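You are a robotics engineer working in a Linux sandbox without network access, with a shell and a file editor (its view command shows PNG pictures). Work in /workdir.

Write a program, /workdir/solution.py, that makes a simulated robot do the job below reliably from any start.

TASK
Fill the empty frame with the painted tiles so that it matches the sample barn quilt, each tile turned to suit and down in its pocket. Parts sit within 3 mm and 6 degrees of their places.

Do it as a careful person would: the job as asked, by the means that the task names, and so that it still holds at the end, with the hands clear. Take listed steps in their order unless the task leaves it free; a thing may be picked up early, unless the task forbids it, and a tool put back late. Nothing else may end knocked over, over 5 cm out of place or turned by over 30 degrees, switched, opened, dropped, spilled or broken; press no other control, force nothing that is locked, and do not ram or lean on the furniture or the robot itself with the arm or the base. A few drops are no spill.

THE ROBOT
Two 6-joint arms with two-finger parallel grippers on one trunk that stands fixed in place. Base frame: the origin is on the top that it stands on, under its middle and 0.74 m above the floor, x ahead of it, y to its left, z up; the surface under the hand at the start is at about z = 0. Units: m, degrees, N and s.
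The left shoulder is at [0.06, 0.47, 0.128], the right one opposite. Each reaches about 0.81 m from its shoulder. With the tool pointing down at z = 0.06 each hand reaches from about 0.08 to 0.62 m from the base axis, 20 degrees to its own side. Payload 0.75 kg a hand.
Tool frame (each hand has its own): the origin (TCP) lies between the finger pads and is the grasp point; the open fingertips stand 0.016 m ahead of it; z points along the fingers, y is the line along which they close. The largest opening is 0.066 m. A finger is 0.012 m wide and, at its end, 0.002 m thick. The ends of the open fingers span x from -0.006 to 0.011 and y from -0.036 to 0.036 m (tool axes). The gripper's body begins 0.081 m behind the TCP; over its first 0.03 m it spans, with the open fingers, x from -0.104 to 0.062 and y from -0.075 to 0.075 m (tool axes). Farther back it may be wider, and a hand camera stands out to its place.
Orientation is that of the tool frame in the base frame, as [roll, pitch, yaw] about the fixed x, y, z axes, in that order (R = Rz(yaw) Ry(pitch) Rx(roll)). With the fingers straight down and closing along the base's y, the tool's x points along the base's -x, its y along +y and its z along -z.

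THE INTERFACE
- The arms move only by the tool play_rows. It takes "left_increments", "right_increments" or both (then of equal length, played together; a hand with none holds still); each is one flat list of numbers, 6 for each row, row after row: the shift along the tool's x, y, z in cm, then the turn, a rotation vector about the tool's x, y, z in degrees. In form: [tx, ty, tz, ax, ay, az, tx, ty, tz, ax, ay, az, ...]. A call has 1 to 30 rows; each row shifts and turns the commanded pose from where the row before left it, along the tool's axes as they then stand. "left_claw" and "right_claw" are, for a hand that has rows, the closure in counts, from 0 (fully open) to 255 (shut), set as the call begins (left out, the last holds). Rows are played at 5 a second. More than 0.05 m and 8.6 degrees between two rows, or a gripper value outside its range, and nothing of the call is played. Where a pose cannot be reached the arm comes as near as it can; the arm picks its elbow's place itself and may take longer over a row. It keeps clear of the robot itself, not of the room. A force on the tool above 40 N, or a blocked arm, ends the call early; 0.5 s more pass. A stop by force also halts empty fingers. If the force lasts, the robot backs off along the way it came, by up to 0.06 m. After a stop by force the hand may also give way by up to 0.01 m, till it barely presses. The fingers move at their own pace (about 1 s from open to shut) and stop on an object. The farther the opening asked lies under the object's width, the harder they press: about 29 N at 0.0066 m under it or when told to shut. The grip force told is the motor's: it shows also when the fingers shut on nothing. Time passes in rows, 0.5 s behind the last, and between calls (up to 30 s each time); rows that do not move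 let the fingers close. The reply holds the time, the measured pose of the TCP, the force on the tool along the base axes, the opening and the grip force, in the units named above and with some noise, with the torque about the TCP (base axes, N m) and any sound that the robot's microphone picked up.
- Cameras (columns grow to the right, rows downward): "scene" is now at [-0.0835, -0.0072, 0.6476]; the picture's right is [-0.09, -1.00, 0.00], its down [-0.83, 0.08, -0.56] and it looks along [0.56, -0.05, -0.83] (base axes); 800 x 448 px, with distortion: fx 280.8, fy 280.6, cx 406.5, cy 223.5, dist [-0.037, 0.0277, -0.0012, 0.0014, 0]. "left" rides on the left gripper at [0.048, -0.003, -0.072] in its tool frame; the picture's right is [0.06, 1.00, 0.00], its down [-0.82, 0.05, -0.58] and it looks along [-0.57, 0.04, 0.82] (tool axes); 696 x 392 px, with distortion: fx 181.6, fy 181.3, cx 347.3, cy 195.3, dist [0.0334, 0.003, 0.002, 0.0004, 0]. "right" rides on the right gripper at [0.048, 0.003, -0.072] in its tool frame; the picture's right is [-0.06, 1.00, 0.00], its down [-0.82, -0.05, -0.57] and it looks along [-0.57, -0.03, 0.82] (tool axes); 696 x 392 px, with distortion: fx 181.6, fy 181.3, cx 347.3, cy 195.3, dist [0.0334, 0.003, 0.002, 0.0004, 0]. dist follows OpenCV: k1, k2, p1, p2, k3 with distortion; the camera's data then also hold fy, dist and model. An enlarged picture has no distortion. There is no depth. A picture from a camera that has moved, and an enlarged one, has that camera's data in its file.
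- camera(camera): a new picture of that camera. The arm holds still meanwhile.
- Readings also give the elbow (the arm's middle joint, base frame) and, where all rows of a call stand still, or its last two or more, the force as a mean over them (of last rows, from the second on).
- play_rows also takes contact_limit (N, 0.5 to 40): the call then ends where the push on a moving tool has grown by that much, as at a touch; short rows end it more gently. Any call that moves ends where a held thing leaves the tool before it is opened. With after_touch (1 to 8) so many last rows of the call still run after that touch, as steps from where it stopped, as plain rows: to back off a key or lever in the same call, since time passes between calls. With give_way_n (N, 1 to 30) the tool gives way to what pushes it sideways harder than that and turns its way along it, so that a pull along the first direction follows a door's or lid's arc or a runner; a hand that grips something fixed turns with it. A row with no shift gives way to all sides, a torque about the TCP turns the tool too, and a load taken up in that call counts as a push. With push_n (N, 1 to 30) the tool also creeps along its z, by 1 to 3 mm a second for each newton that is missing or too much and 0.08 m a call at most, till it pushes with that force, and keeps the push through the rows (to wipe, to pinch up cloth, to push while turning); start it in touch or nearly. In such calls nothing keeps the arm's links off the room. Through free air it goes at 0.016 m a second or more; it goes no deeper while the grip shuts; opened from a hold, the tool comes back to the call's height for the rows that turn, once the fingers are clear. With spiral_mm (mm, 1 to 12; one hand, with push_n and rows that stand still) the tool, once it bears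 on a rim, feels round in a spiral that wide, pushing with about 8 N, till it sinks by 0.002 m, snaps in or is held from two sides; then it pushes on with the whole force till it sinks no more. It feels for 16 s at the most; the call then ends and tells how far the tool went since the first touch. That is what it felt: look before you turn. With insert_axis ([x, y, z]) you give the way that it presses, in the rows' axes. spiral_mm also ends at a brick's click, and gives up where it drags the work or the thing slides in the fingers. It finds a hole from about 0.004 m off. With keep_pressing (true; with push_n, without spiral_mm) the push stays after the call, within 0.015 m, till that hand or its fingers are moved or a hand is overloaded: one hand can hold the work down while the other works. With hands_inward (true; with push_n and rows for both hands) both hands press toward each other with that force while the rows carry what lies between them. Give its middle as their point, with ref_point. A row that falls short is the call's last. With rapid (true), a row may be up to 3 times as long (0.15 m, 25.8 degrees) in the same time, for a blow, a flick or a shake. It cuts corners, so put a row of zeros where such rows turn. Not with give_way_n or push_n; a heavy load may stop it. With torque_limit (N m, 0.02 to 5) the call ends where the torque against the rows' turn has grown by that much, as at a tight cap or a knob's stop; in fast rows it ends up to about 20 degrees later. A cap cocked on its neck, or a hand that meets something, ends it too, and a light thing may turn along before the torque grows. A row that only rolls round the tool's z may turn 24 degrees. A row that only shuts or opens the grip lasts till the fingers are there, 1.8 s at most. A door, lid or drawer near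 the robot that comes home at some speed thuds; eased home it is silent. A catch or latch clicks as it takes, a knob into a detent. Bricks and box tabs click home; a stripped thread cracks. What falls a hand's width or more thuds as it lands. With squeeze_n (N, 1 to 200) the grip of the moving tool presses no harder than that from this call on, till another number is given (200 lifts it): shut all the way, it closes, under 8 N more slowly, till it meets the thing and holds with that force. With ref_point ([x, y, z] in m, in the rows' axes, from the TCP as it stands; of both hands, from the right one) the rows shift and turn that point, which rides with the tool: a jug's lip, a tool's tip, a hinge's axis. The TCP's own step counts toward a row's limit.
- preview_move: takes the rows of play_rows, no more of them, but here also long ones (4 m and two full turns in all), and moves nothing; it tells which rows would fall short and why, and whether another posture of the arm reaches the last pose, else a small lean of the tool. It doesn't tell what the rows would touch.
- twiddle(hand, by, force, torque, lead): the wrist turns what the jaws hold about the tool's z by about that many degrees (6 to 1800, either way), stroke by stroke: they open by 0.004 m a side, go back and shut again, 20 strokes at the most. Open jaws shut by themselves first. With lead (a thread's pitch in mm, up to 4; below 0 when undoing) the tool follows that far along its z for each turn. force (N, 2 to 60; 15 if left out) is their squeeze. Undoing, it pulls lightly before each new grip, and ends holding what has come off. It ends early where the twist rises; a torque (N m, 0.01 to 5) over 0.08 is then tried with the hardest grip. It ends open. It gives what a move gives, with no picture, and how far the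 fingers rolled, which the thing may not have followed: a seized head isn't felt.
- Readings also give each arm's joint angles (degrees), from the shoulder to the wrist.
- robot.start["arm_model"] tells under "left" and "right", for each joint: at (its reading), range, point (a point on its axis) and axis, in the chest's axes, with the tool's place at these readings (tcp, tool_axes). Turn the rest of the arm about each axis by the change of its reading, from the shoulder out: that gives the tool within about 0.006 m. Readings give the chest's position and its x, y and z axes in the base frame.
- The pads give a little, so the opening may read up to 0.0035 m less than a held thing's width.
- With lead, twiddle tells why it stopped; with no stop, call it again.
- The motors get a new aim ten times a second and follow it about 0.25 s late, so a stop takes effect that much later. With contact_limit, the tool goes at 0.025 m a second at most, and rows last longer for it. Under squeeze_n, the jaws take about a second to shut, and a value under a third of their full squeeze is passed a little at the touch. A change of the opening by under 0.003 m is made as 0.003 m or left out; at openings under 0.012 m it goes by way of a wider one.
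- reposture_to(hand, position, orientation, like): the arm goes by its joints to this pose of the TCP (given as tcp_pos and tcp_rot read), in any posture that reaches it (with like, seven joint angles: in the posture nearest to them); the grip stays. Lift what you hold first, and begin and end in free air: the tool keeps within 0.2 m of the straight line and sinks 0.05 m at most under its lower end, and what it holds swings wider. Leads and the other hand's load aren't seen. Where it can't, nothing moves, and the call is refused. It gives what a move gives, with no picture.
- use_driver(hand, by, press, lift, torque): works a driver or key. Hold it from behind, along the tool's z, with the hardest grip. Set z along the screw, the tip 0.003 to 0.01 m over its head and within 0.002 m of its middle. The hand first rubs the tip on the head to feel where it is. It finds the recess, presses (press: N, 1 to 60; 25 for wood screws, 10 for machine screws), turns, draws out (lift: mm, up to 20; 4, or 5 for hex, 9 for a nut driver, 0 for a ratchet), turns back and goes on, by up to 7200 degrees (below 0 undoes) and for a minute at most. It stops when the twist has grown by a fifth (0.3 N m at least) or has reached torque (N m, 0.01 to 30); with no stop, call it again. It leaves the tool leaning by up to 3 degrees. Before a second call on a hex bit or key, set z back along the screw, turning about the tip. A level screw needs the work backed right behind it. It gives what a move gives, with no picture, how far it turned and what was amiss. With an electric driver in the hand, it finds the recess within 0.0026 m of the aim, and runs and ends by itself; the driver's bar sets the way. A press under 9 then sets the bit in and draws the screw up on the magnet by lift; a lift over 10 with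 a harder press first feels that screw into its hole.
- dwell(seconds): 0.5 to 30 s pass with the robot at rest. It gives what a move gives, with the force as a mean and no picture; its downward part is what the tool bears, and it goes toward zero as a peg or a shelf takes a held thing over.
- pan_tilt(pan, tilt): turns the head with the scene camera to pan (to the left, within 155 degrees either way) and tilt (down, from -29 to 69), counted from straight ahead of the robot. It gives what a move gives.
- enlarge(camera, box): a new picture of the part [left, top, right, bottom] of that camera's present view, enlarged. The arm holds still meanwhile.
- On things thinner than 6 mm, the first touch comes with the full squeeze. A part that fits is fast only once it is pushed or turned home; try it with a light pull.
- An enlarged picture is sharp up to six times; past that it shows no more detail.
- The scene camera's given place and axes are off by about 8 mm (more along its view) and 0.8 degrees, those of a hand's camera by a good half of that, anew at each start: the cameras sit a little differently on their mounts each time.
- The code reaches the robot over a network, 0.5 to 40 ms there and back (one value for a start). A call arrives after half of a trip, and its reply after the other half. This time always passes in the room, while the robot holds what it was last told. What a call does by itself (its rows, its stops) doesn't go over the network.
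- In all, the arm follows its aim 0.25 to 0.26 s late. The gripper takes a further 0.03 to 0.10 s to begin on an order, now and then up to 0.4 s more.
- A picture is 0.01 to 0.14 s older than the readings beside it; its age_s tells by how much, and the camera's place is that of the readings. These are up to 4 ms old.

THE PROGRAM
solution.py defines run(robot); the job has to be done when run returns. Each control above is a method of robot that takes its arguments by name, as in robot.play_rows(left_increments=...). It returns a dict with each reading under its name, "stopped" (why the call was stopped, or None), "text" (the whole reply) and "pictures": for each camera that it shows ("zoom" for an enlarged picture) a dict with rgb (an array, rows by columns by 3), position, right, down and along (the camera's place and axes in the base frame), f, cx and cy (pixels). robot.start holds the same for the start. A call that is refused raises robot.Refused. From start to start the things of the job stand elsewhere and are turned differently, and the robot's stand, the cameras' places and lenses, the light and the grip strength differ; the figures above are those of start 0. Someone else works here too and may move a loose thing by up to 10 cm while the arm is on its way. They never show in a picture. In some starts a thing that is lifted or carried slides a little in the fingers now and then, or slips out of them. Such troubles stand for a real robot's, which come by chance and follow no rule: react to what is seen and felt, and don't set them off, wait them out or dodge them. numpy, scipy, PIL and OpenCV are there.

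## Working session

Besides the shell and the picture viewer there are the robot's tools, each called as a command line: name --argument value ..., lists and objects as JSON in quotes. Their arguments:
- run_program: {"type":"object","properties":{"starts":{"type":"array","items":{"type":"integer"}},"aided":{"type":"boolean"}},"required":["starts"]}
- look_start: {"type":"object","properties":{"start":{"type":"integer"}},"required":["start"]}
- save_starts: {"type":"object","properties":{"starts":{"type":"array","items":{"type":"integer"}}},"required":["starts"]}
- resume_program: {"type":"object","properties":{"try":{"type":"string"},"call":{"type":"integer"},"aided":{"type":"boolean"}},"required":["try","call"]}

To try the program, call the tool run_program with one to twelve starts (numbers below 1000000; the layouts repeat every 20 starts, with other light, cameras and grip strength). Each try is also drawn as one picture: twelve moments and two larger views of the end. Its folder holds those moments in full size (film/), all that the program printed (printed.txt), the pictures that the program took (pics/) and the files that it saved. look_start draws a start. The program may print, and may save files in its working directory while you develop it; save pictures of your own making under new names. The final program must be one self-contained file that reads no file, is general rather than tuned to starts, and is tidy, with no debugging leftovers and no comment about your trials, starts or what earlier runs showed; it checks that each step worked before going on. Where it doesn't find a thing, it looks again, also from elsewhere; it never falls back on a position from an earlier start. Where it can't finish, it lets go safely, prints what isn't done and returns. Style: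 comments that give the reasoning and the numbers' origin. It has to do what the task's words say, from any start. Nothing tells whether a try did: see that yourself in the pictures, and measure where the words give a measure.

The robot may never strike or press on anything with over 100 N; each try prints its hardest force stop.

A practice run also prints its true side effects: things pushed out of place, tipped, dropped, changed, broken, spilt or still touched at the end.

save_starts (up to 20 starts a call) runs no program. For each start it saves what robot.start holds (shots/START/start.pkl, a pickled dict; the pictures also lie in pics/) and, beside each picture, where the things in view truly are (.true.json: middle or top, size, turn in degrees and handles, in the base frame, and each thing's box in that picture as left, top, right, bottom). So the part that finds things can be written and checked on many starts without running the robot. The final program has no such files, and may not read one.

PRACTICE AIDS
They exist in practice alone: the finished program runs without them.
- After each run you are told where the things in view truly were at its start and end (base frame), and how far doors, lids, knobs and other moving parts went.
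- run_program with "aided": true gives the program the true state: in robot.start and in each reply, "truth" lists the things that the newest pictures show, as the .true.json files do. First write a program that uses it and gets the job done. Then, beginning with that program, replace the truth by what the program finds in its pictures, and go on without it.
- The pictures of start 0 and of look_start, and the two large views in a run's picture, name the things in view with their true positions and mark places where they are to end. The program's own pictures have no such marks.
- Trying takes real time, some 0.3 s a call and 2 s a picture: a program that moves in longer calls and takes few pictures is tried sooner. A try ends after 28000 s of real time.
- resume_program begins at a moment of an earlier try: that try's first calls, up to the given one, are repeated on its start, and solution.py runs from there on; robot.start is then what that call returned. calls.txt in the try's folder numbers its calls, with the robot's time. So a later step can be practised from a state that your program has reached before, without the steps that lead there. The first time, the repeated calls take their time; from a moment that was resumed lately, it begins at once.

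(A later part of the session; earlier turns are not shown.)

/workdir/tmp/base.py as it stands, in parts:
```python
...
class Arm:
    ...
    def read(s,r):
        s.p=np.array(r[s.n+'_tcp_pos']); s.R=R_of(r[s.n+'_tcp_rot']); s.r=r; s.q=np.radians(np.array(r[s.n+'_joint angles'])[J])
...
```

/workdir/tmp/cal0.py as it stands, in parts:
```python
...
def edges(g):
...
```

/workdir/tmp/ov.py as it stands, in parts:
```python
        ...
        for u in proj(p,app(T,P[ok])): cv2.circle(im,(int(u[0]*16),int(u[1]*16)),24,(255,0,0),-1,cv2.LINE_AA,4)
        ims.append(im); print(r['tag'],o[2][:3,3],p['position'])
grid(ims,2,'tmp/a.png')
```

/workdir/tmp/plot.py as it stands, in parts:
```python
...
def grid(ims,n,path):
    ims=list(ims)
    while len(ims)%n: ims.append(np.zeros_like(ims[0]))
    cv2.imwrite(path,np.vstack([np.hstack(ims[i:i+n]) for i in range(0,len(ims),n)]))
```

View /workdir/tmp/a.png

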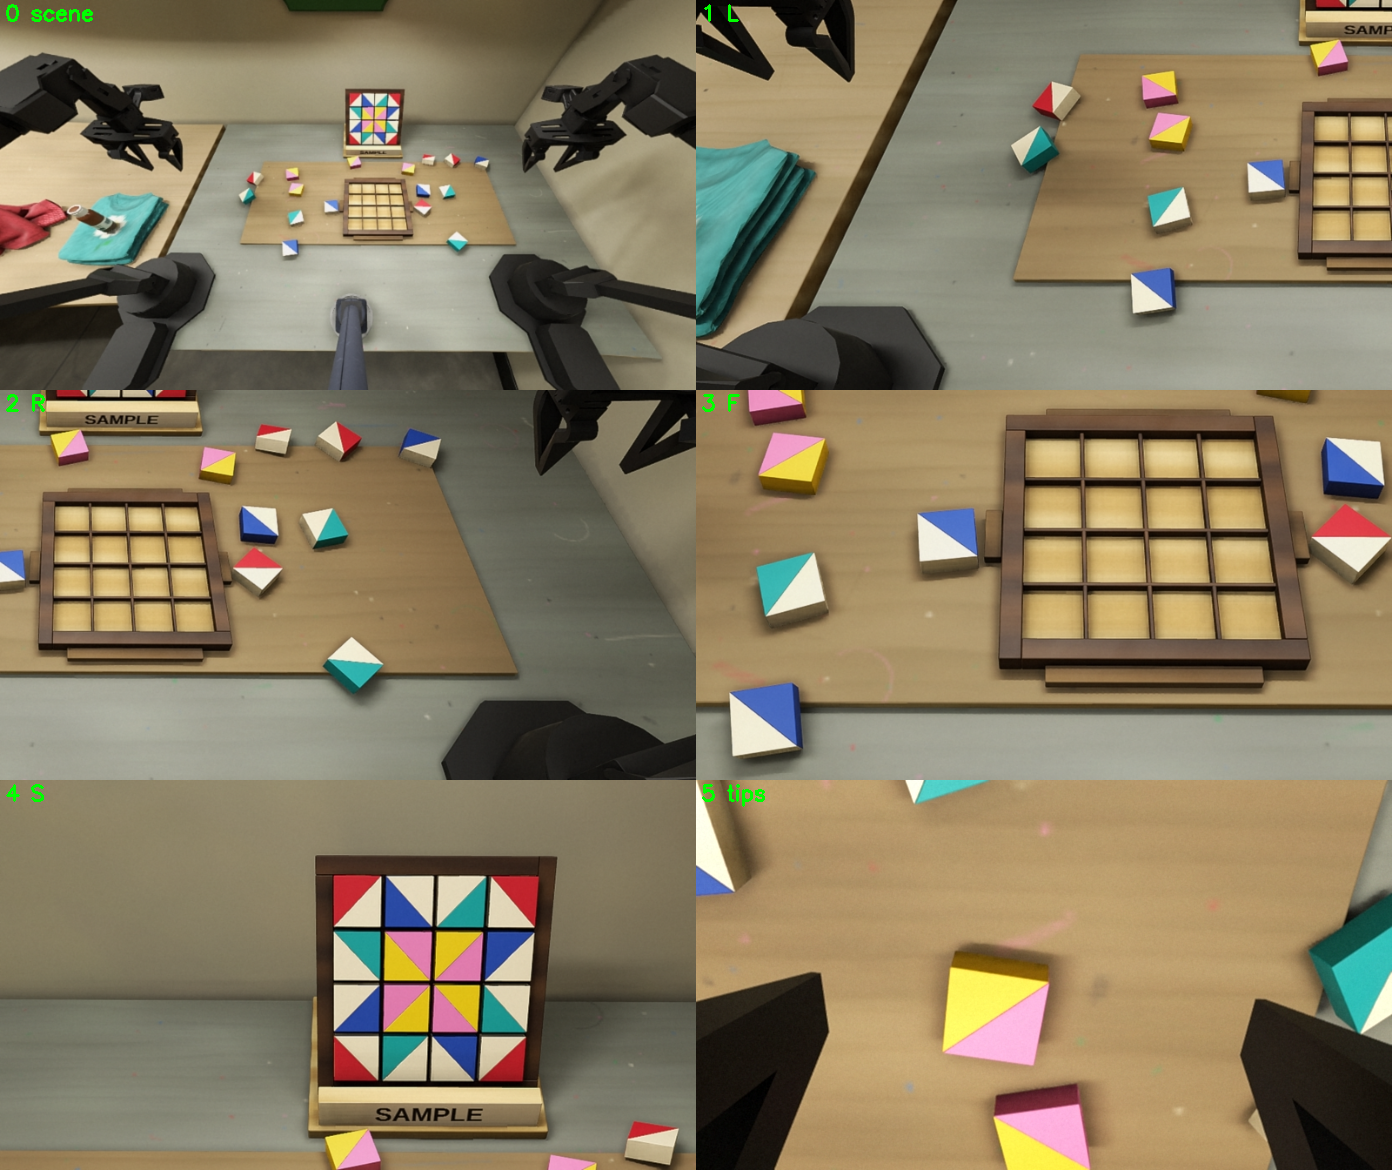

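View /workdir/tmp/b.png

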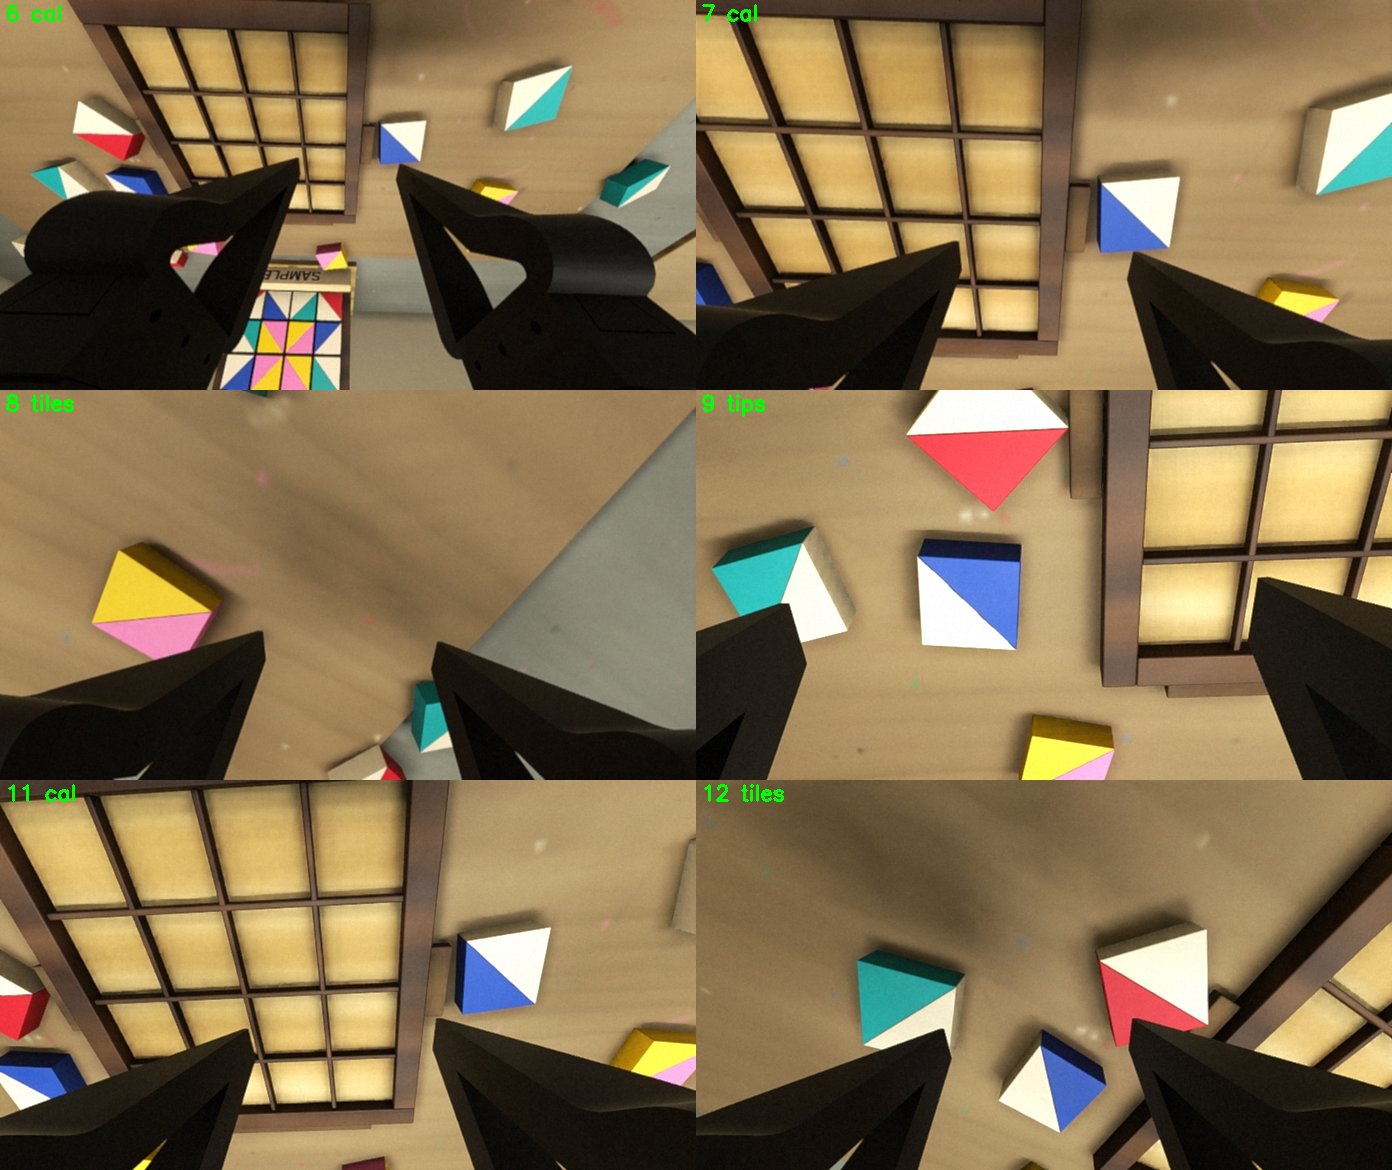

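```bash
cd /workdir; mkdir -p src; cat > src/a_head.py <<'EOF'
"""Copy the sample barn quilt into the empty frame, tile by tile.

The head camera reads the sample and finds the frame and the loose tiles. The
arms are too soft and their readings too far off (a centimetre, some degrees)
for pockets with half a millimetre of play, so each arm is calibrated against
the frame, and every grip and every insertion is aimed by the hand's camera.

Poses are 4 x 4 matrices in the base frame; lengths are in metres and angles in
radians unless a name or a comment says otherwise.
"""
import itertools

import cv2
import numpy as np
from scipy.optimize import linear_sum_assignment
from scipy.spatial.transform import Rotation

MM = 0.001
DEG = np.pi / 180

# Sizes of the parts, measured in calibrated close-up pictures. A tile's own
# frame lies in the middle of its top, with the corner of its key colour (the
# one that is not cream or yellow) towards +x, +y. The quilt frame's own frame
# lies in the middle of its floor, x pointing away from the robot.
HALF_TILE = 20 * MM
TILE_HEIGHT = 18 * MM
PITCH = 44 * MM
HALF_POCKET = 20.5 * MM
DIVIDER_HEIGHT = 6.4 * MM
RIM_HEIGHT = 9.8 * MM
HALF_FRAME = 101.3 * MM
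BOARD_Z = 9 * MM
FLOOR_Z = 14 * MM
POCKETS = list(itertools.product(range(4), repeat=2))
SIDES = np.array([[1., 0, 0], [0, 1, 0], [-1, 0, 0], [0, -1, 0]])
UP = np.array([0., 0, 1])


# ------------------------------------------------------------------ geometry

def pose(position=(0, 0, 0), turn=(0, 0, 0)):
    """A pose from a position and a rotation vector or matrix."""
    turn = np.asarray(turn, float)
    result = np.eye(4)
    result[:3, :3] = turn if turn.ndim == 2 else cv2.Rodrigues(turn)[0]
    result[:3, 3] = position
    return result


def inverse(a):
    return pose(-a[:3, :3].T @ a[:3, 3], a[:3, :3].T)


def apply(a, points):
    return np.asarray(points) @ a[:3, :3].T + a[:3, 3]


def shifted(a, shift):
    """The pose moved along the base axes."""
    return pose(shift) @ a


def rotation_vector(matrix):
    return Rotation.from_matrix(matrix[:3, :3]).as_rotvec()


def difference(a, b):
    """Shift and turn that lead from a to b, along the axes of a."""
    step = inverse(a) @ b
    return np.r_[step[:3, 3], rotation_vector(step)]


def stepped(a, step):
    return a @ pose(step[:3], step[3:])


def yaw_of(a):
    return np.arctan2(a[1, 0] - a[0, 1], a[0, 0] + a[1, 1])


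def tilt_of(a):
    return np.arccos(min(1.0, abs(a[2, 2])))


def wrapped(angle):
    return (angle + np.pi) % (2 * np.pi) - np.pi


def unit(v):
    return v / np.linalg.norm(v, axis=-1, keepdims=True)


def ramp(x, low, high):
    return np.clip((x - low) / (high - low), 0, 1)


def spread(shift, turn):
    """Standard deviations of a pose from millimetres and degrees."""
    return np.r_[np.ones(3) * shift * MM, np.ones(3) * turn * DEG]


def pocket_middle(pocket):
    """Rows count from the far side, columns from the left, as in the sample."""
    return np.array([1.5 - pocket[0], 1.5 - pocket[1], 0]) * PITCH

EOF
cat > src/b_vision.py <<'EOF'

# -------------------------------------------------------------------- vision

# Hue (middle, half width, degrees) and least saturation of the key colours,
# wide enough for lit tops, shaded sides and the cameras' colour casts.
KEY_COLOURS = {"red": (-1, 13, 0.5), "teal": (172, 25, 0.28),
               "blue": (224, 22, 0.3), "pink": (316, 32, 0.08)}
CELL = 2 * MM       # grain of the rectified pictures used for searching


def camera_pose(picture):
    u, _, v = np.linalg.svd(np.column_stack(
        [picture["right"], picture["down"], picture["along"]]))
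    return pose(picture["position"], u @ v)


class View:
    """An undistorted picture with the best known pose of its camera."""

    def __init__(self, picture, camera):
        self.camera = camera
        self.f = picture["f"]
        self.centre = np.array([picture["cx"], picture["cy"]])
        self.rgb = cv2.GaussianBlur(picture["rgb"].astype(np.float32), (0, 0), 0.7)
        self.free = np.ones(self.rgb.shape[:2], np.float32)
        self.free[:3] = self.free[-3:] = self.free[:, :3] = self.free[:, -3:] = 0

    def project(self, points):
        local = apply(inverse(self.camera), points)
        return self.f * local[..., :2] / np.maximum(local[..., 2:], MM) + self.centre

    def pixels_per_metre(self, points):
        return self.f / np.maximum(apply(inverse(self.camera), points)[..., 2], MM)

    @staticmethod
    def sample(image, pixels):
        """The image at an (n, m, 2) array of pixels; zero outside."""
        return cv2.remap(image, pixels.astype(np.float32), None, cv2.INTER_LINEAR)

    def sees(self, points):
        return self.sample(self.free, self.project(points)[None])[0] > 0.99

    def hide(self, points, margin=3):
        """Marks what lies behind the convex hull of the points as unseen."""
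        hull = cv2.convexHull(np.clip(self.project(points), -2e4, 2e4).astype(np.int32))
        cv2.fillConvexPoly(self.free, hull, 0)
        cv2.polylines(self.free, [hull], True, 0, 2 * margin)

    def rectify(self, plane, half):
        """Colours and visibility on a patch of a plane, and the patch's points."""
        x, y = np.meshgrid(*[np.arange(-h, h + CELL / 2, CELL) for h in half])
        points = np.dstack([x, y, 0 * x])
        pixels = self.project(apply(plane, points))
        blur = 0.3 * CELL * self.pixels_per_metre(plane[:3, 3])
        smooth = cv2.GaussianBlur(self.rgb, (0, 0), float(np.clip(blur, 0.3, 3)))
        return self.sample(smooth, pixels), self.sample(self.free, pixels) > 0.5, points


def key_paint(rgb, kind):
    """How much each pixel looks like the key colour of that kind, 0 to 1."""
    hue, saturation, value = cv2.split(cv2.cvtColor(rgb / np.float32(255), cv2.COLOR_RGB2HSV))
    middle, width, least = KEY_COLOURS[kind]
    off = np.abs((hue - middle + 180) % 360 - 180)
    return (ramp(off, 1.15 * width, 0.85 * width) * ramp(value, 0.12, 0.2)
            * ramp(saturation, 0.8 * least, 1.2 * least))


def light_paint(rgb, kind):
    """Grows with the yellowness (pink tiles) or whiteness (others) of a colour."""
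    if kind == "pink":
        return np.maximum(rgb[..., :2].min(-1) - rgb[..., 2], 0)
    return rgb.min(-1)


def turned_grid(half, yaw):
    """Coordinates of a template's cells in a frame turned by yaw."""
    count = int(half / CELL)
    x, y = np.meshgrid(*[np.arange(-count, count + 1) * CELL] * 2)
    return x * np.cos(yaw) + y * np.sin(yaw), y * np.cos(yaw) - x * np.sin(yaw)


def correlate(image, weights):
    return cv2.filter2D(image.astype(np.float32), -1, weights.astype(np.float32),
                        borderType=cv2.BORDER_CONSTANT)


def tile_scores(rgb, seen, kind, yaws, lone=True):
    """For each yaw, a map of how well a tile's top fits there (1 is perfect)."""
    key = key_paint(rgb, kind) * seen
    # The light half is told from table and board by being the lightest thing near.
    light = light_paint(rgb, kind)
    lightest = cv2.dilate(cv2.blur(light, (3, 3)), np.ones((25, 25)))
    light = ramp(light / np.maximum(lightest, 60), 0.65, 0.85) * seen * (1 - key)
    maps = []
    for yaw in yaws:
        x, y = turned_grid(0.036, yaw)
        size = np.maximum(abs(x), abs(y))
        first = (size < HALF_TILE) & (x + y > MM)
        second = (size < HALF_TILE) & (x + y < -MM)
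        ring = (size > HALF_TILE + MM) & (size < HALF_TILE + 6 * MM) & lone
        area = first.sum() + second.sum()
        maps.append(correlate(key, (first - 1.0 * second - 0.25 * ring) / area)
                    + correlate(light, (second - 1.0 * first - 0.5 * ring) / area))
    return np.array(maps)


def spot_tiles(view, kind, middle, half, least=0.45):
    """Rough poses of the tiles of one kind whose tops lie about level with middle."""
    plane = pose(middle)
    rgb, seen, points = view.rectify(plane, np.add(half, 0.03))
    yaws = np.arange(0, 360, 12) * DEG
    scores = tile_scores(rgb, seen, kind, yaws)
    best = scores.max(0) * np.all(np.abs(points[..., :2]) <= half, axis=-1)
    found = []
    while best.max() > least:
        at = np.unravel_index(best.argmax(), best.shape)
        found.append(plane @ pose(points[at], UP * yaws[scores[:, at[0], at[1]].argmax()]))
        best[np.linalg.norm(points - points[at], axis=-1) < 0.03] = 0
    return found


def spot_frame(view, middle, half, yaws, heights=(0,)):
    """Rough pose of the empty frame: light pockets within dark bars."""
    best = (-np.inf, None)
    for height in heights:
        plane = shifted(middle, UP * (height + DIVIDER_HEIGHT))
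        rgb, seen, points = view.rectify(plane, np.add(half, 0.12))
        level = np.log(rgb[..., 1] + 10) * seen
        around = cv2.blur(level, (21, 21)) / (cv2.blur(seen * 1.0, (21, 21)) + 1e-6)
        contrast = np.clip(level - around, -0.5, 0.3) * seen
        near = np.all(np.abs(points[..., :2]) <= half, axis=-1)
        for yaw in yaws:
            x, y = turned_grid(0.145, yaw)
            size = np.maximum(abs(x), abs(y))
            to_bar = np.minimum(*[abs((v + PITCH / 2) % PITCH - PITCH / 2) for v in (x, y)])
            dark = (size < HALF_FRAME) & ((size > 2 * PITCH - MM) | (to_bar < 2.5 * MM))
            light = (size < 2 * PITCH) & (to_bar > 5 * MM)
            score = correlate(contrast, light / light.sum() - dark / dark.sum()) * near
            at = np.unravel_index(score.argmax(), score.shape)
            if score[at] > best[0]:
                best = score[at], plane @ pose(points[at] - UP * DIVIDER_HEIGHT, UP * yaw)
    return best[1]


class Fit:
    """A fitted pose, the share of the expected edges that were met, and the
    information (inverse covariance) that the picture gave about it."""

    def __init__(self, fitted, share, count, information):
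        self.pose, self.share, self.count, self.information = fitted, share, count, information


def locate_edges(view, placed, points, along, inward, reach, rate):
    """Searches across model edges for their place in the picture.

    rate(inside, outside, index) says how much a pair of colours looks like the
    edge. Returns the indices met, their pixels, the normals, and how many
    points were in view.
    """
    world = apply(placed, points)
    pixels = view.project(world)
    tangent = unit(view.project(apply(placed, points + along * MM)) - pixels + 1e-9)
    normal = tangent[:, ::-1] * [1, -1]
    towards = view.project(apply(placed, points + inward * MM)) - pixels
    normal *= np.where((towards * normal).sum(1) > 0, -1, 1)[:, None]
    index = np.flatnonzero(view.sees(world))
    if len(index) == 0:
        return index, pixels[index], normal[index], 0
    pixels, tangent, normal = pixels[index], tangent[index], normal[index]
    limit = np.maximum(reach * view.pixels_per_metre(world[index]), 1.5)
    steps = np.arange(-np.ceil(limit.max()) - 3, np.ceil(limit.max()) + 3.1, 0.5)
    lines = pixels[:, None] + normal[:, None] * steps[:, None]
    colours = sum(view.sample(view.rgb, lines + k * tangent[:, None]) for k in (-1, 0, 1)) / 3
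    # Colours are compared 1.5 px to either side, just beyond the blur of an edge.
    inside, outside, steps = colours[:, :-6], colours[:, 6:], steps[3:-3]
    change = np.linalg.norm(colours[:, 4:-2] - colours[:, 2:-4], axis=-1)
    peak = (change >= np.roll(change, 1, 1)) & (change > np.roll(change, -1, 1))
    peak &= (np.abs(steps) <= limit[:, None]) & (view.sample(view.free, lines)[:, 3:-3] > 0.99)
    score = rate(inside, outside, index) * peak * (1 - 0.3 * (steps / limit[:, None]) ** 2)
    at = np.clip(score.argmax(1), 1, len(steps) - 2)
    row = np.arange(len(index))
    before, top, after = (change[row, at + k] for k in (-1, 0, 1))
    offset = steps[at] + 0.25 * np.clip((before - after) / (before - 2 * top + after - 1e-6), -1, 1)
    met = score[row, at] > 0.2
    return index[met], (pixels + normal * offset[:, None])[met], normal[met], len(index)


def fit_edges(view, start, edges, reaches, prior, sigma):
    """Moves a pose till the model's edges lie on those of the picture.

    edges(view, pose) gives the model's visible edge points and their rating;
    the search narrows from reach to reach (mm). The pose is held to prior
    with standard deviations sigma, along its own axes.
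    """
    current, share, count, information = start, 0.0, 0, np.zeros((6, 6))
    for reach in reaches:
        points, along, inward, rate = edges(view, current)
        index, pixels, normal, expected = locate_edges(
            view, current, points, along, inward, reach * MM, rate)
        if len(index) < 8:
            return Fit(current, 0.0, 0, np.zeros((6, 6)))
        points = points[index]
        for _ in range(4):
            local = inverse(view.camera) @ current
            x, y, z = apply(local, points).T
            error = ((view.project(apply(current, points)) - pixels) * normal).sum(1)
            slope = np.column_stack([normal, -(normal[:, 0] * x + normal[:, 1] * y) / z])
            slope = (slope * (view.f / z)[:, None]) @ local[:3, :3]
            jacobian = np.hstack([slope, np.cross(points, slope)])
            # Cauchy weights; an edge is taken as good to a pixel, since
            # neighbouring points share most of their error.
            scale = np.maximum(0.3 * reach * MM * view.f / z, 0.5)
            weight = 1 / (1 + (error / scale) ** 2)
            information = (jacobian.T * weight) @ jacobian
            pull = (jacobian.T * weight) @ error + difference(prior, current) / sigma ** 2
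            current = stepped(current, -np.linalg.solve(information + np.diag(sigma ** -2.0), pull))
        count = int(np.sum(np.abs(error) < np.maximum(0.35 * MM * view.f / z, 0.8)))
        share = count / expected
    return Fit(current, share, count, information)


def tile_corners(tile):
    return apply(tile, list(itertools.product(
        (-HALF_TILE, HALF_TILE), (-HALF_TILE, HALF_TILE), (0, -TILE_HEIGHT))))


def face_colour(view, tile, points):
    world = apply(tile, points)
    seen = view.sees(world)
    if not seen.any():
        return np.full(3, -1000.0)
    return np.median(view.sample(view.rgb, view.project(world[seen])[None])[0], axis=0)


HALF_TOP = np.array([[3, 3, 0], [13, -7, 0], [-7, 13, 0], [13, 3, 0], [3, 13, 0],
                     [13, 13, 0], [8, 8, 0], [8, -1, 0], [-1, 8, 0]]) * MM


def tile_edges(view, tile):
    """The edges of a tile that face the camera, each known by the colour within."""
    eye = apply(inverse(tile), view.camera[:3, 3])
    marks = np.linspace(-0.85, 0.85, 10)[:, None]
    key, light = face_colour(view, tile, HALF_TOP), face_colour(view, tile, -HALF_TOP)
    lines = [(marks * [HALF_TILE, -HALF_TILE, 0], unit(SIDES[0] - SIDES[1]), SIDES[0], key)]
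    for out, along, top in zip(SIDES, np.roll(SIDES, 1, 0), (key, key, light, light)):
        edge = (out + marks * along) * HALF_TILE
        lines.append((edge, along, -out, top))
        # A side face counts once it is seen at more than a grazing 5 degrees.
        if unit(eye - out * HALF_TILE) @ out > 0.09:
            colour = face_colour(view, tile, edge[2:-2] - UP * TILE_HEIGHT / 2)
            lines.append((edge - UP * TILE_HEIGHT, along, UP, colour))
            for end in (along, -along):
                upright = (out + end) * HALF_TILE + (marks[1::3] - 1) * UP * TILE_HEIGHT / 2
                lines.append((upright, UP, -end, colour))
    points, along, inward, colours = (
        np.vstack([np.broadcast_to(line[k], line[0].shape) for line in lines]) for k in range(4))

    def rate(inside, outside, index):
        strange = np.linalg.norm(inside - colours[index, None], axis=-1)
        step = np.linalg.norm(outside - inside, axis=-1)
        return ramp(step, 4, 30) / (1 + (strange / (18 + 0.25 * step)) ** 4)

    return points, along, inward, rate


def painted_as(view, tile, kind):
    """Whether the two halves of the top have the colours of that kind."""
    key, light = (face_colour(view, tile, sign * HALF_TOP) for sign in (1, -1))
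    paint = key_paint(np.float32([[key, light]]).clip(0), kind)[0]
    lighter = light_paint(light, kind) > light_paint(key, kind) + 25
    return paint[0] > 0.4 and paint[1] < 0.4 and lighter


def fit_tile(view, guess, kind, sigma, leans=False):
    """The tile near guess; with leans, fits from tilted starts compete."""
    starts = [guess]
    if leans:
        starts += [guess @ pose(turn=18 * DEG * np.array([np.cos(a), np.sin(a), 0]))
                   for a in np.arange(6) * np.pi / 3]
    best = Fit(guess, 0.0, 0, None)
    for start in starts:
        fit = fit_edges(view, start, tile_edges, (5, 3.5, 2.5, 1.5, 1), guess, sigma)
        if fit.share > best.share and fit.count >= 25 and painted_as(view, fit.pose, kind):
            best = fit
        if best.share > 0.92:
            break
    return best


def frame_lines():
    """Points on the top and foot edges of the frame's walls, with the way
    along the wall, the way out of it and whether it is a top edge."""
    rows = []
    for out, along in zip(SIDES, np.roll(SIDES, 1, 0)):
        for pocket, mark in itertools.product(POCKETS, (-14, -7, 0, 7, 14)):
            foot = pocket_middle(pocket) - out * HALF_POCKET + along * mark * MM
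            height = RIM_HEIGHT if foot @ out < -1.5 * PITCH else DIVIDER_HEIGHT
            rows += [(foot, along, out, False), (foot + UP * height, along, out, True)]
        for mark in np.arange(-96, 97, 6):
            rows.append((out * HALF_FRAME + along * mark * MM + UP * RIM_HEIGHT, along, out, True))
    return [np.array(column) for column in zip(*rows)]


FRAME_LINES = frame_lines()


def frame_edges(view, frame):
    """The outline of the frame's dark walls against what lies behind them."""
    points, along, out, top = FRAME_LINES
    facing = ((apply(inverse(frame), view.camera[:3, 3]) - points) * out).sum(1) > 0
    outline = facing != top

    def rate(inside, outside, _):
        wall, ground = inside[..., :2].mean(-1), outside[..., :2].mean(-1)
        return ramp((ground - wall) / (ground + 10), 0.05, 0.45)

    return points[outline], along[outline], -out[outline], rate


def read_sample(view):
    """The sample as {pocket: (kind, yaw)} and the pose of its face, or None.

    The sample leans on an easel behind the board. Upright planes at several
    distances are tried; the right one shows sixteen tiles at the frame's pitch.
    """
    yaws = np.arange(4) * np.pi / 2
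    cells = np.round([pocket_middle(p)[:2] / CELL for p in POCKETS]).astype(int)
    best = (0, None, None)
    for distance, yaw in itertools.product(np.arange(0.52, 0.72, 0.02), np.array([-8, 0, 8]) * DEG):
        plane = pose((distance, 0, 0.13), UP * yaw) @ pose(turn=(0, -SAMPLE_SLOPE, 0))
        rgb, seen, points = view.rectify(plane, (0.17, 0.26))
        scores = np.array([tile_scores(rgb, seen, kind, yaws, lone=False) for kind in KEY_COLOURS])
        scores = scores.reshape(-1, *seen.shape)
        likeliest = cv2.dilate(scores.max(0), np.ones((3, 3)))
        total = sum(np.roll(likeliest, (-dy, -dx), (0, 1)) for dx, dy in cells)
        y, x = np.unravel_index(total.argmax(), total.shape)
        if total[y, x] > best[0]:
            votes = [np.roll(scores, (2 - y - dy, 2 - x - dx), (1, 2))[:, :5, :5].max((1, 2))
                     for dx, dy in cells]
            best = total[y, x], np.array(votes), plane @ pose(points[y, x])
    _, votes, face = best
    if votes is None:
        return None
    ranked = np.sort(votes, axis=1)
    if ranked[:, -1].min() < 0.45 or (ranked[:, -1] - ranked[:, -2]).min() < 0.1:
        return None
    kinds = list(KEY_COLOURS)
    return {p: (kinds[v // 4], yaws[v % 4]) for p, v in zip(POCKETS, votes.argmax(1))}, face

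SAMPLE_SLOPE = 72 * DEG
EOF
cat > tmp/v1.py <<'EOF'
import sys,pickle,json,glob,time; sys.path.insert(0,'tmp')
exec(open('src/a_head.py').read()); exec(open('src/b_vision.py').read())
np.set_printoptions(precision=2,suppress=True,linewidth=200)
def truth(n):
    T={}
    return json.load(open(glob.glob(f'shots/{n}/pics/*scene.true.json')[0]))['things']
for n in (0,3,7,9,10,13,16,17):
    S,L=pickle.load(open(f'runs/007_start{n}/log.pkl','rb'))
    P=[list(r['pictures'].values())[0] for r in L if r['pictures']]
    cam=camera_pose(P[3]); v=View(P[3],cam)
    t=time.time()
    g=spot_frame(v,pose((0.31,0,FLOOR_Z)),(0.08,0.13),np.arange(-21,22,3)*DEG)
    f=fit_edges(v,g,frame_edges,(5,3,2,1,1),g,spread(20,3))
    flat=pose(np.r_[f.pose[:2,3],FLOOR_Z],UP*yaw_of(f.pose)); cam=flat@inverse(f.pose)@cam
    print(n,'frame',f.pose[:3,3]*1000,rotation_vector(f.pose)/DEG,round(f.share,2),f.count,'t',round(time.time()-t,2))
    t=time.time()
    s=read_sample(View(P[4],cam)); print('  sample',s and ' '.join(k[0]+str(int(y/DEG/90+.5)) for k,y in s[0].values()),s and s[1][:3,3]*1000,s and s[1][:3,2],round(time.time()-t,2))
    t=time.time(); found=[]
    for p,y in ((P[1],.26),(P[2],-.26)):
        v=View(p,cam)
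        for kind in KEY_COLOURS:
            for g in spot_tiles(v,kind,(0.35,y,0.027),(0.22,0.28)):
                f=fit_tile(v,g,kind,np.r_[[.01,.01,.003],[15*DEG]*3],True)
                found.append((kind,g,f))
    out=[]
    for th in truth(n):
        c=[f for k,g,f in found if th['name'].startswith(k) and np.linalg.norm(f.pose[:2,3]-th['centre'][:2])<.03]
        if not c: out.append('MISS '+str(th)); continue
        f=max(c,key=lambda f:f.share); e=(apply(f.pose,[0,0,-.009])-th['centre'])*1000
        out.append('%s %.2f %s y%.0f t%.0f/%d'%(th['name'][0],f.share,e.round().astype(int),wrapped(yaw_of(f.pose)-th['yaw']*DEG)/DEG,tilt_of(f.pose)/DEG,th['tilt']))
    print('  ',len(found),round(time.time()-t,1),' | '.join(out))
EOF
python tmp/v1.py
```

```text
0 frame [300.49 -80.66  33.58] [-0.29  0.37  0.01] 0.83 349 t 0.09
  sample r0 b1 t2 r3 t3 p3 p2 b0 b2 p0 p1 t1 r1 t0 b3 r2 [594.44 -80.   112.88] [-0.95  0.    0.31] 2.7
   57 5.4 p 1.00 [-17  -7  -1] y179 t0/0 | p 0.91 [-19  -8   2] y179 t14/14 | p 0.93 [-17  -5  -1] y-180 t1/0 | p 0.95 [-16  -6  -2] y-180 t1/0 | t 0.93 [-16  -6  -2] y-180 t1/0 | t 0.90 [-17  -6  -1] y179 t1/0 | t 0.86 [-17  -4  -1] y-180 t0/0 | t 0.98 [-16  -5  -1] y-180 t1/0 | b 0.90 [-18  -4   0] y-180 t21/21 | b 0.94 [-17  -6  -1] y-180 t1/0 | b 0.89 [-16  -6  -2] y180 t1/0 | b 0.91 [-16  -6  -3] y180 t1/0 | r 0.88 [-18  -7  -1] y-180 t20/19 | r 0.87 [-17  -5  -1] y179 t1/0 | r 0.91 [-17  -5   0] y179 t15/15 | r 0.71 [-18  -5   0] y180 t1/0
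3 frame [327.98 -69.85  28.11] [ 0.22 -0.67 -0.13] 0.83 348 t 0.07
  sample r0 b1 t2 r3 t3 p3 p2 b0 b2 p0 p1 t1 r1 t0 b3 r2 [616.29 -70.   118.59] [-0.95  0.    0.31] 2.48
   48 4.7 p 0.84 [11  4 -1] y179 t1/0 | p 0.94 [11  5 -1] y180 t1/0 | p 0.97 [10  5 -1] y180 t1/0 | p 0.95 [11  5 -2] y-179 t0/0 | t 0.87 [10  2  0] y-179 t12/13 | t 0.82 [11  4 -1] y180 t0/0 | t 0.98 [11  6 -2] y180 t0/0 | t 0.94 [10  6 -1] y-180 t0/0 | b 0.93 [11  5 -2] y180 t1/0 | b 0.90 [11  4  1] y-180 t15/15 | b 0.76 [ 9  6 -1] y-180 t1/0 | b 0.85 [11  5 -1] y180 t2/0 | r 0.95 [10  3  0] y-180 t17/17 | r 0.84 [10  6 -1] y180 t1/0 | r 0.91 [10  5  0] y-179 t20/20 | r 0.80 [9 6 0] y179 t0/0
7 frame [312.6  -65.94  30.93] [ 0.91  0.13 -0.28] 0.77 322 t 0.08
  sample r0 b1 t2 r3 t3 p3 p2 b0 b2 p0 p1 t1 r1 t0 b3 r2 [596.91 -64.   120.49] [-0.95  0.    0.31] 2.47
   56 5.3 p 0.96 [-4  8 -2] y-180 t0/0 | p 0.98 [-4  8 -1] y180 t0/0 | p 0.95 [-4  9 -2] y-180 t1/0 | p 0.94 [-3  9 -3] y180 t0/0 | t 0.91 [-4  8 -1] y180 t1/0 | t 0.94 [-4  9 -1] y180 t1/0 | t 0.89 [-5 10 -2] y180 t1/0 | t 0.93 [-4  9 -1] y179 t1/0 | b 0.90 [-5  9 -2] y180 t1/0 | b 0.86 [-4  7 -1] y180 t2/0 | b 0.87 [-5 10 -2] y180 t1/0 | b 0.74 [-3  8 -2] y-180 t1/0 | r 0.93 [-4  8 -1] y179 t1/0 | r 0.95 [-4  8 -2] y-180 t1/0 | r 0.95 [-5  9 -3] y180 t1/0 | r 0.93 [-4  8 -2] y-180 t1/0
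9 frame [302.91 -73.38  23.21] [-0.03  0.6   0.41] 0.85 355 t 0.08
  sample r0 b1 t2 r3 t3 p3 p2 b0 b2 p0 p1 t1 r1 t0 b3 r2 [595.67 -60.   116.69] [-0.95  0.    0.31] 2.73
   55 5.3 p 0.93 [-16   3  -1] y-180 t0/0 | p 0.93 [-15   3  -1] y-179 t0/0 | p 0.91 [-13   3  -2] y-180 t0/0 | p 0.92 [-18  -1  -1] y-179 t17/17 | t 0.93 [-15   1  -3] y-180 t0/0 | t 0.94 [-17   2  -1] y-179 t1/0 | t 0.96 [-11   1  -3] y-180 t0/0 | t 0.79 [-12   4  -1] y-179 t0/0 | b 0.95 [-11   2  -2] y180 t1/0 | b 0.98 [-15   1  -2] y180 t1/0 | b 0.87 [-13   2  -2] y-180 t0/0 | b 0.73 [-18   0   1] y-179 t14/19 | r 0.83 [-17   0  -1] y-179 t1/0 | r 0.90 [-11   2  -3] y-180 t1/0 | r 0.97 [-12   3  -1] y-179 t1/0 | r 0.96 [-12   3  -1] y-180 t0/0
10 frame [312.32   9.41  16.45] [-0.41 -0.06 -0.64] 0.75 315 t 0.09
  sample r0 b1 t2 r3 t3 p3 p2 b0 b2 p0 p1 t1 r1 t0 b3 r2 [596.29 -26.   118.59] [-0.95  0.    0.31] 2.6
   54 5.2 p 0.95 [  1 -15  -2] y180 t1/0 | p 0.93 [  2 -16  -2] y179 t0/0 | p 0.85 [ -6 -14  -2] y179 t0/0 | p 0.95 [  0 -18  -1] y179 t0/0 | t 0.93 [ -5 -17  -1] y179 t1/0 | t 0.80 [  0 -17  -1] y179 t1/0 | t 0.91 [ -7 -16  -2] y179 t0/0 | t 0.94 [ -5 -13   0] y178 t13/13 | b 0.97 [ -3 -17  -1] y179 t1/0 | b 0.95 [  3 -15  -3] y179 t1/0 | b 0.92 [ -7 -16   0] y180 t1/0 | b 0.91 [  2 -18  -2] y180 t1/0 | r 0.84 [ -1 -16  -1] y179 t0/0 | r 0.92 [ -7 -14  -1] y180 t0/0 | r 0.87 [ -4 -16  -2] y179 t1/0 | r 0.80 [ -5 -16  -2] y180 t1/0
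13 frame [328.86 -15.83  11.49] [ 0.4  -0.24  0.34] 0.88 367 t 0.08
  sample r0 b1 t2 r3 t3 p3 p2 b0 b2 p0 p1 t1 r1 t0 b3 r2 [ 615.67 -126.    116.69] [-0.95  0.    0.31] 2.61
   47 4.8 p 0.91 [10  9 -2] y-179 t1/0 | p 0.94 [9 6 1] y180 t19/19 | p 0.93 [13 10 -1] y-180 t1/0 | p 0.85 [10 10  0] y-180 t1/0 | t 0.71 [11 10 -1] y-180 t2/0 | t 0.98 [ 9  9 -1] y-179 t1/0 | t 0.83 [13  9 -1] y180 t3/0 | t 0.83 [14 11 -1] y-180 t1/0 | b 0.90 [13  9 -2] y-180 t1/0 | b 0.97 [9 7 2] y-179 t15/13 | b 0.85 [12 10 -1] y-179 t2/0 | b 0.79 [11  9 -1] y-179 t1/0 | r 0.88 [11 10 -1] y-179 t1/0 | r 0.90 [12 10 -1] y-179 t1/0 | r 0.93 [15 10 -2] y-179 t1/0 | r 0.95 [14  9 -3] y-179 t1/0
16 frame [321.23 -23.13  21.73] [ 0.17 -0.17 -0.26] 0.84 353 t 0.07
  sample r0 b1 t2 r3 t3 p3 p2 b0 b2 p0 p1 t1 r1 t0 b3 r2 [613.82 -36.   110.98] [-0.95  0.    0.31] 2.46
   53 4.6 p 0.86 [ 3 -1  2] y-179 t14/14 | p 0.96 [ 5  1 -2] y180 t1/0 | p 0.97 [4 1 0] y180 t1/0 | p 0.88 [3 0 1] y179 t16/16 | t 0.79 [3 1 1] y-180 t12/16 | t 0.85 [ 6  1 -2] y-180 t1/0 | t 0.85 [2 4 0] y180 t0/0 | t 0.97 [3 4 0] y179 t21/22 | b 0.83 [0 4 1] y-179 t13/14 | b 0.90 [5 1 0] y179 t13/13 | b 0.82 [2 4 0] y179 t0/0 | b 0.74 [ 5  0 -1] y179 t0/0 | r 0.97 [ 5  1 -1] y-180 t0/0 | r 0.77 [0 4 1] y-179 t14/15 | r 0.90 [ 4  1 -2] y180 t1/0 | r 0.96 [ 4  2 -3] y180 t1/0
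17 frame [308.87 -72.49   1.53] [0.06 0.28 0.35] 0.7 292 t 0.08
  sample r0 b1 t2 r3 t3 p3 p2 b0 b2 p0 p1 t1 r1 t0 b3 r2 [595.67 -84.   116.69] [-0.95  0.    0.31] 2.41
   44 4.3 p 0.82 [-14   0   0] y-180 t23/22 | p 0.94 [-5  2 -2] y-179 t1/0 | p 0.90 [-7  5 -2] y-179 t1/0 | p 0.92 [-7  2  0] y179 t16/16 | t 0.91 [-11  -1   1] y179 t15/15 | t 0.85 [-7  2 -2] y-180 t2/0 | t 0.91 [-3  2 -2] y-179 t1/0 | t 0.98 [-4  3 -2] y180 t1/0 | b 0.93 [-8  4 -2] y-179 t1/0 | b 0.98 [-9  1 -2] y-180 t1/0 | b 0.93 [-4  2 -2] y180 t1/0 | b 0.83 [-10   3   0] y180 t2/0 | r 0.80 [-6  2 -3] y-179 t1/0 | r 0.93 [-8  4 -1] y-180 t2/0 | r 0.88 [-8  6 -1] y-177 t22/21 | r 0.90 [-6  4 -2] y-180 t1/0
```

```bash
cd /workdir; cat > tmp/v2.py <<'EOF'
import sys,pickle,json,glob,time; sys.path.insert(0,'tmp')
exec(open('src/a_head.py').read()); exec(open('src/b_vision.py').read().replace("found.append(plane @ pose(points[at], UP * yaws[scores[:, at[0], at[1]].argmax()]))","found.append((best.max(),plane @ pose(points[at], UP * yaws[scores[:, at[0], at[1]].argmax()])))"))
np.set_printoptions(precision=2,suppress=True,linewidth=200)
def truth(n):
    return json.load(open(glob.glob(f'shots/{n}/pics/*scene.true.json')[0]))['things']
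for n in (0,3,7,9,10,13,16,17):
    S,L=pickle.load(open(f'runs/007_start{n}/log.pkl','rb'))
    P=[list(r['pictures'].values())[0] for r in L if r['pictures']]
    cam=camera_pose(P[3]); v=View(P[3],cam)
    g=spot_frame(v,pose((0.31,0,FLOOR_Z)),(0.08,0.13),np.arange(-21,22,3)*DEG)
    f=fit_edges(v,g,frame_edges,(5,3,2,1,1),g,spread(20,3))
    flat=pose(np.r_[f.pose[:2,3],FLOOR_Z],UP*yaw_of(f.pose)); cam=flat@inverse(f.pose)@cam
    T=[];F=[];Z=[]
    for p,y in ((P[1],.26),(P[2],-.26)):
        v=View(p,cam)
        for kind in KEY_COLOURS:
            for s,g in spot_tiles(v,kind,(0.35,y,0.027),(0.22,0.28),.3):
                f=fit_tile(v,g,kind,np.r_[[.01,.01,.03],[15*DEG]*3],True)
                c=[th for th in truth(n) if th['name'].startswith(kind) and np.linalg.norm(g[:2,3]-th['centre'][:2])<.03 and abs(wrapped(yaw_of(g)+np.pi-th['yaw']*DEG))<.5]
                (T if c else F).append((round(float(s),2),round(f.share,2),kind[0]))
                if c and c[0]['tilt']==0: Z.append(f.pose[2,3]*1000)
    print(n,'true',sorted(T)[:4],'false',sorted(F)[-3:],sorted(F,key=lambda a:a[1])[-3:],np.median(Z))
EOF
python tmp/v2.py
```

```text
0 true [(0.63, 0.91, 'b'), (0.68, 0.9, 'r'), (0.8, 0.95, 'p'), (0.81, 0.93, 'p')] false [(0.65, 0.0, 'r'), (0.67, 0.0, 'r'), (0.67, 0.0, 'r')] [(0.31, 0.0, 'p'), (0.3, 0.0, 'p'), (0.3, 0.0, 'p')] 21.33969805753817
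3 true [(0.61, 0.91, 'r'), (0.7, 0.95, 'r'), (0.84, 0.82, 'p'), (0.85, 0.9, 't')] false [(0.57, 0.0, 'r'), (0.57, 0.0, 'r'), (0.61, 0.0, 'b')] [(0.31, 0.0, 'p'), (0.3, 0.0, 'p'), (0.42, 0.32, 't')] 21.679263452293664
7 true [(0.52, 0.94, 't'), (0.83, 0.95, 'p'), (0.84, 0.98, 'p'), (0.86, 0.95, 'p')] false [(0.61, 0.0, 'r'), (0.63, 0.0, 'r'), (0.63, 0.0, 'r')] [(0.31, 0.0, 'p'), (0.45, 0.3, 'r'), (0.59, 0.37, 't')] 21.617393735121727
9 true [(0.76, 0.93, 'p'), (0.79, 0.94, 'p'), (0.81, 0.93, 'p'), (0.83, 0.93, 'p')] false [(0.62, 0.0, 'r'), (0.64, 0.0, 'r'), (0.65, 0.0, 'r')] [(0.32, 0.0, 'p'), (0.31, 0.0, 'p'), (0.42, 0.34, 'p')] 20.876509308706375
10 true [(0.85, 0.85, 'p'), (0.86, 0.93, 'r'), (0.86, 0.94, 'p'), (0.86, 0.95, 'p')] false [(0.59, 0.0, 'r'), (0.62, 0.0, 't'), (0.65, 0.0, 'r')] [(0.31, 0.0, 'p'), (0.31, 0.0, 'p'), (0.31, 0.0, 'p')] 21.00247623921931
13 true [(0.69, 0.84, 'b'), (0.82, 0.94, 'p'), (0.84, 0.88, 'r'), (0.85, 0.93, 'p')] false [(0.61, 0.0, 'b'), (0.67, 0.0, 'r'), (0.67, 0.0, 't')] [(0.3, 0.0, 'p'), (0.3, 0.0, 'p'), (0.6, 0.32, 'b')] 21.82104008253001
16 true [(0.62, 0.97, 'p'), (0.71, 0.93, 'p'), (0.73, 0.88, 'p'), (0.81, 0.89, 'r')] false [(0.59, 0.0, 'b'), (0.6, 0.0, 'r'), (0.64, 0.0, 'r')] [(0.32, 0.0, 'p'), (0.31, 0.0, 'p'), (0.3, 0.0, 'p')] 22.166432031378655
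17 true [(0.58, 0.84, 'p'), (0.71, 0.9, 'r'), (0.8, 0.92, 't'), (0.85, 0.9, 'p')] false [(0.62, 0.0, 'r'), (0.62, 0.0, 'r'), (0.62, 0.0, 'r')] [(0.31, 0.0, 'p'), (0.3, 0.0, 'p'), (0.57, 0.33, 'r')] 20.528502509704648
```

```bash
cd /workdir; python tmp/fing.py; cat > tmp/v3.py <<'EOF'
import sys,pickle,json,glob,time; sys.path.insert(0,'tmp')
exec(open('src/a_head.py').read()); exec(open('src/b_vision.py').read())
from scipy.optimize import least_squares
from plot import grid
np.set_printoptions(precision=2,suppress=True,linewidth=200)
ims=[]
for n in (0,3,7,9,10,13,16,17):
    S,L=pickle.load(open(f'runs/007_start{n}/log.pkl','rb'))
    for r in L:
        if 'cmd' in r: last=r
        if r['tag']=='tips':
            h=r['cam']; p=r['pictures']['zoom']; gap=last[h+'_finger_gap']
            tool=pose(last[h+'_tcp_pos'],Rotation.from_euler('xyz',last[h+'_tcp_rot'],degrees=True).as_matrix())@pose((0,0,.016))
            mount=inverse(tool)@camera_pose(p); v=View(p,mount)
            V=v.rgb.max(2); H,W=V.shape
            corner=np.median(np.r_[V[-30:,:20].ravel(),V[-30:,-20:].ravel()])
            thr=corner+0.3*(np.median(V)-corner)
            dark=cv2.morphologyEx((V<thr).astype(np.uint8),cv2.MORPH_OPEN,np.ones((3,3)))
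            _,lab=cv2.connectedComponents(dark)
            pts=[];M=[]
            for s,col in ((-1,5),(1,W-6)):
                yy,xx=np.nonzero(lab==np.bincount(lab[-60:,col][lab[-60:,col]>0]).argmax())
                u=(np.column_stack([xx,yy])-v.centre)/v.f; rays=np.column_stack([u,np.ones(len(u))])@mount[:3,:3].T; rays/=rays[:,2:]
                a=(rays[:,0]*1-s*rays[:,1]*1).argmax(); b=(-s*rays[:,1]-0.0*rays[:,0]).argmax()
                pts+=[rays[a],rays[b]]; M+=[(s,1),(s,-1)]
                for k in (a,b): cv2.circle(p['rgb'],(int(xx[k]),int(yy[k])),3,(0,255,0),1)
            def res(x): return np.concatenate([(x[:3]+ray*(0-x[2]))[:2]-[e*x[3]/2,s*gap/2] for ray,(s,e) in zip(pts,M)])*1000
            o=least_squares(res,[.048,0,-.088,.01]); print(n,h,gap,round(corner),round(thr),o.x*1000,o.fun)
            ims.append(cv2.resize(p['rgb'][...,::-1],None,fx=.5,fy=.5,interpolation=cv2.INTER_AREA))
grid(ims,4,'tmp/a.png')
EOF
python tmp/v3.py
```

```text
[ 44.66  -3.18 -77.     9.76   1.38] [-0.05  0.89 -0.18  0.03] [  3.31  -3.69   0.23   3.04  -3.16   0.24   2.43  -3.84   0.06   4.39  -6.07   2.5    3.04  -0.12   3.08   3.37  -0.05   2.03   3.94  -0.45   6.5   -1.98   3.34  -1.56   1.16   3.01  -1.01   1.1
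   2.41  -3.05   0.75  -8.33  -2.02   1.78   2.92   0.05   2.31   3.28   0.14   1.02   3.26  -0.25  -2.82  -5.1   -6.52 -10.55]
0 left 0.0661 24 78 [ 39.81  -3.34 -80.24   7.24] [ 0.43 -0.04  0.52  0.06 -0.43  0.07 -0.52 -0.09]
0 right 0.0661 20 65 [ 42.91   2.47 -94.28  20.03] [ -7.9    4.61   2.89   4.82   7.9    9.3   -2.89 -18.74]
3 left 0.0659 12 62 [ 45.5   -3.23 -92.08   6.49] [ 0.11  0.01 -2.27  0.14 -0.11 -0.05  2.27 -0.11]
3 right 0.0659 11 61 [  59.12   16.29 -111.62    5.59] [ 6.07  0.57  2.64  0.79 -6.07 -0.52 -2.64 -0.84]
7 left 0.0661 26 77 [ 45.69  -5.58 -83.91   5.12] [-0.31  0.12 -3.97  0.36  0.31 -0.23  3.97 -0.25]
7 right 0.0661 15 68 [  58.58   12.38 -111.78   13.44] [-0.23  1.21  3.4   1.28  0.23  6.99 -3.4  -9.48]
9 left 0.0661 18 62 [ 44.56  -1.77 -91.56   7.56] [ 0.24 -0.03 -1.38  0.09 -0.24  0.02  1.38 -0.08]
9 right 0.0661 20 60 [ 42.06  -0.78 -92.08  16.13] [ -6.68   5.3    8.45   5.56   6.68   8.13  -8.45 -18.99]
10 left 0.0661 21 68 [ 51.22  -4.3  -93.42   9.17] [ 0.13 -1.31 -0.32  1.37 -0.13  0.04  0.32 -0.1 ]
10 right 0.0661 18 59 [ 33.52  -0.9  -78.85  15.03] [-10.78   2.08   3.24   2.1   10.78  -0.48  -3.24  -3.7 ]
13 left 0.0659 9 64 [ 40.18  -4.81 -82.14   5.76] [-0.14 -0.11 -1.94  0.23  0.14 -0.    1.94 -0.11]
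13 right 0.0659 17 66 [ 41.57   3.03 -79.29   6.14] [-0.29  0.09 -3.3   0.24  0.29 -0.02  3.3  -0.32]
16 left 0.066 20 66 [ 38.23  -2.81 -83.22  18.82] [ 12.7    1.37   0.27   4.01 -12.7   -2.61  -0.27  -2.78]
16 right 0.066 19 67 [ 44.77   3.96 -85.23  10.59] [-0.45  0.44  5.48  0.5   0.45  0.06 -5.48 -1.  ]
17 left 0.0659 8 48 [ 40.43  -6.48 -88.95   6.97] [-0.06  0.   -2.1   0.13  0.06  0.05  2.1  -0.18]
17 right 0.0659 8 44 [ 39.46   5.24 -80.36  14.46] [ -5.74   4.23   6.92   4.3    5.74   8.53  -6.92 -17.06]
```

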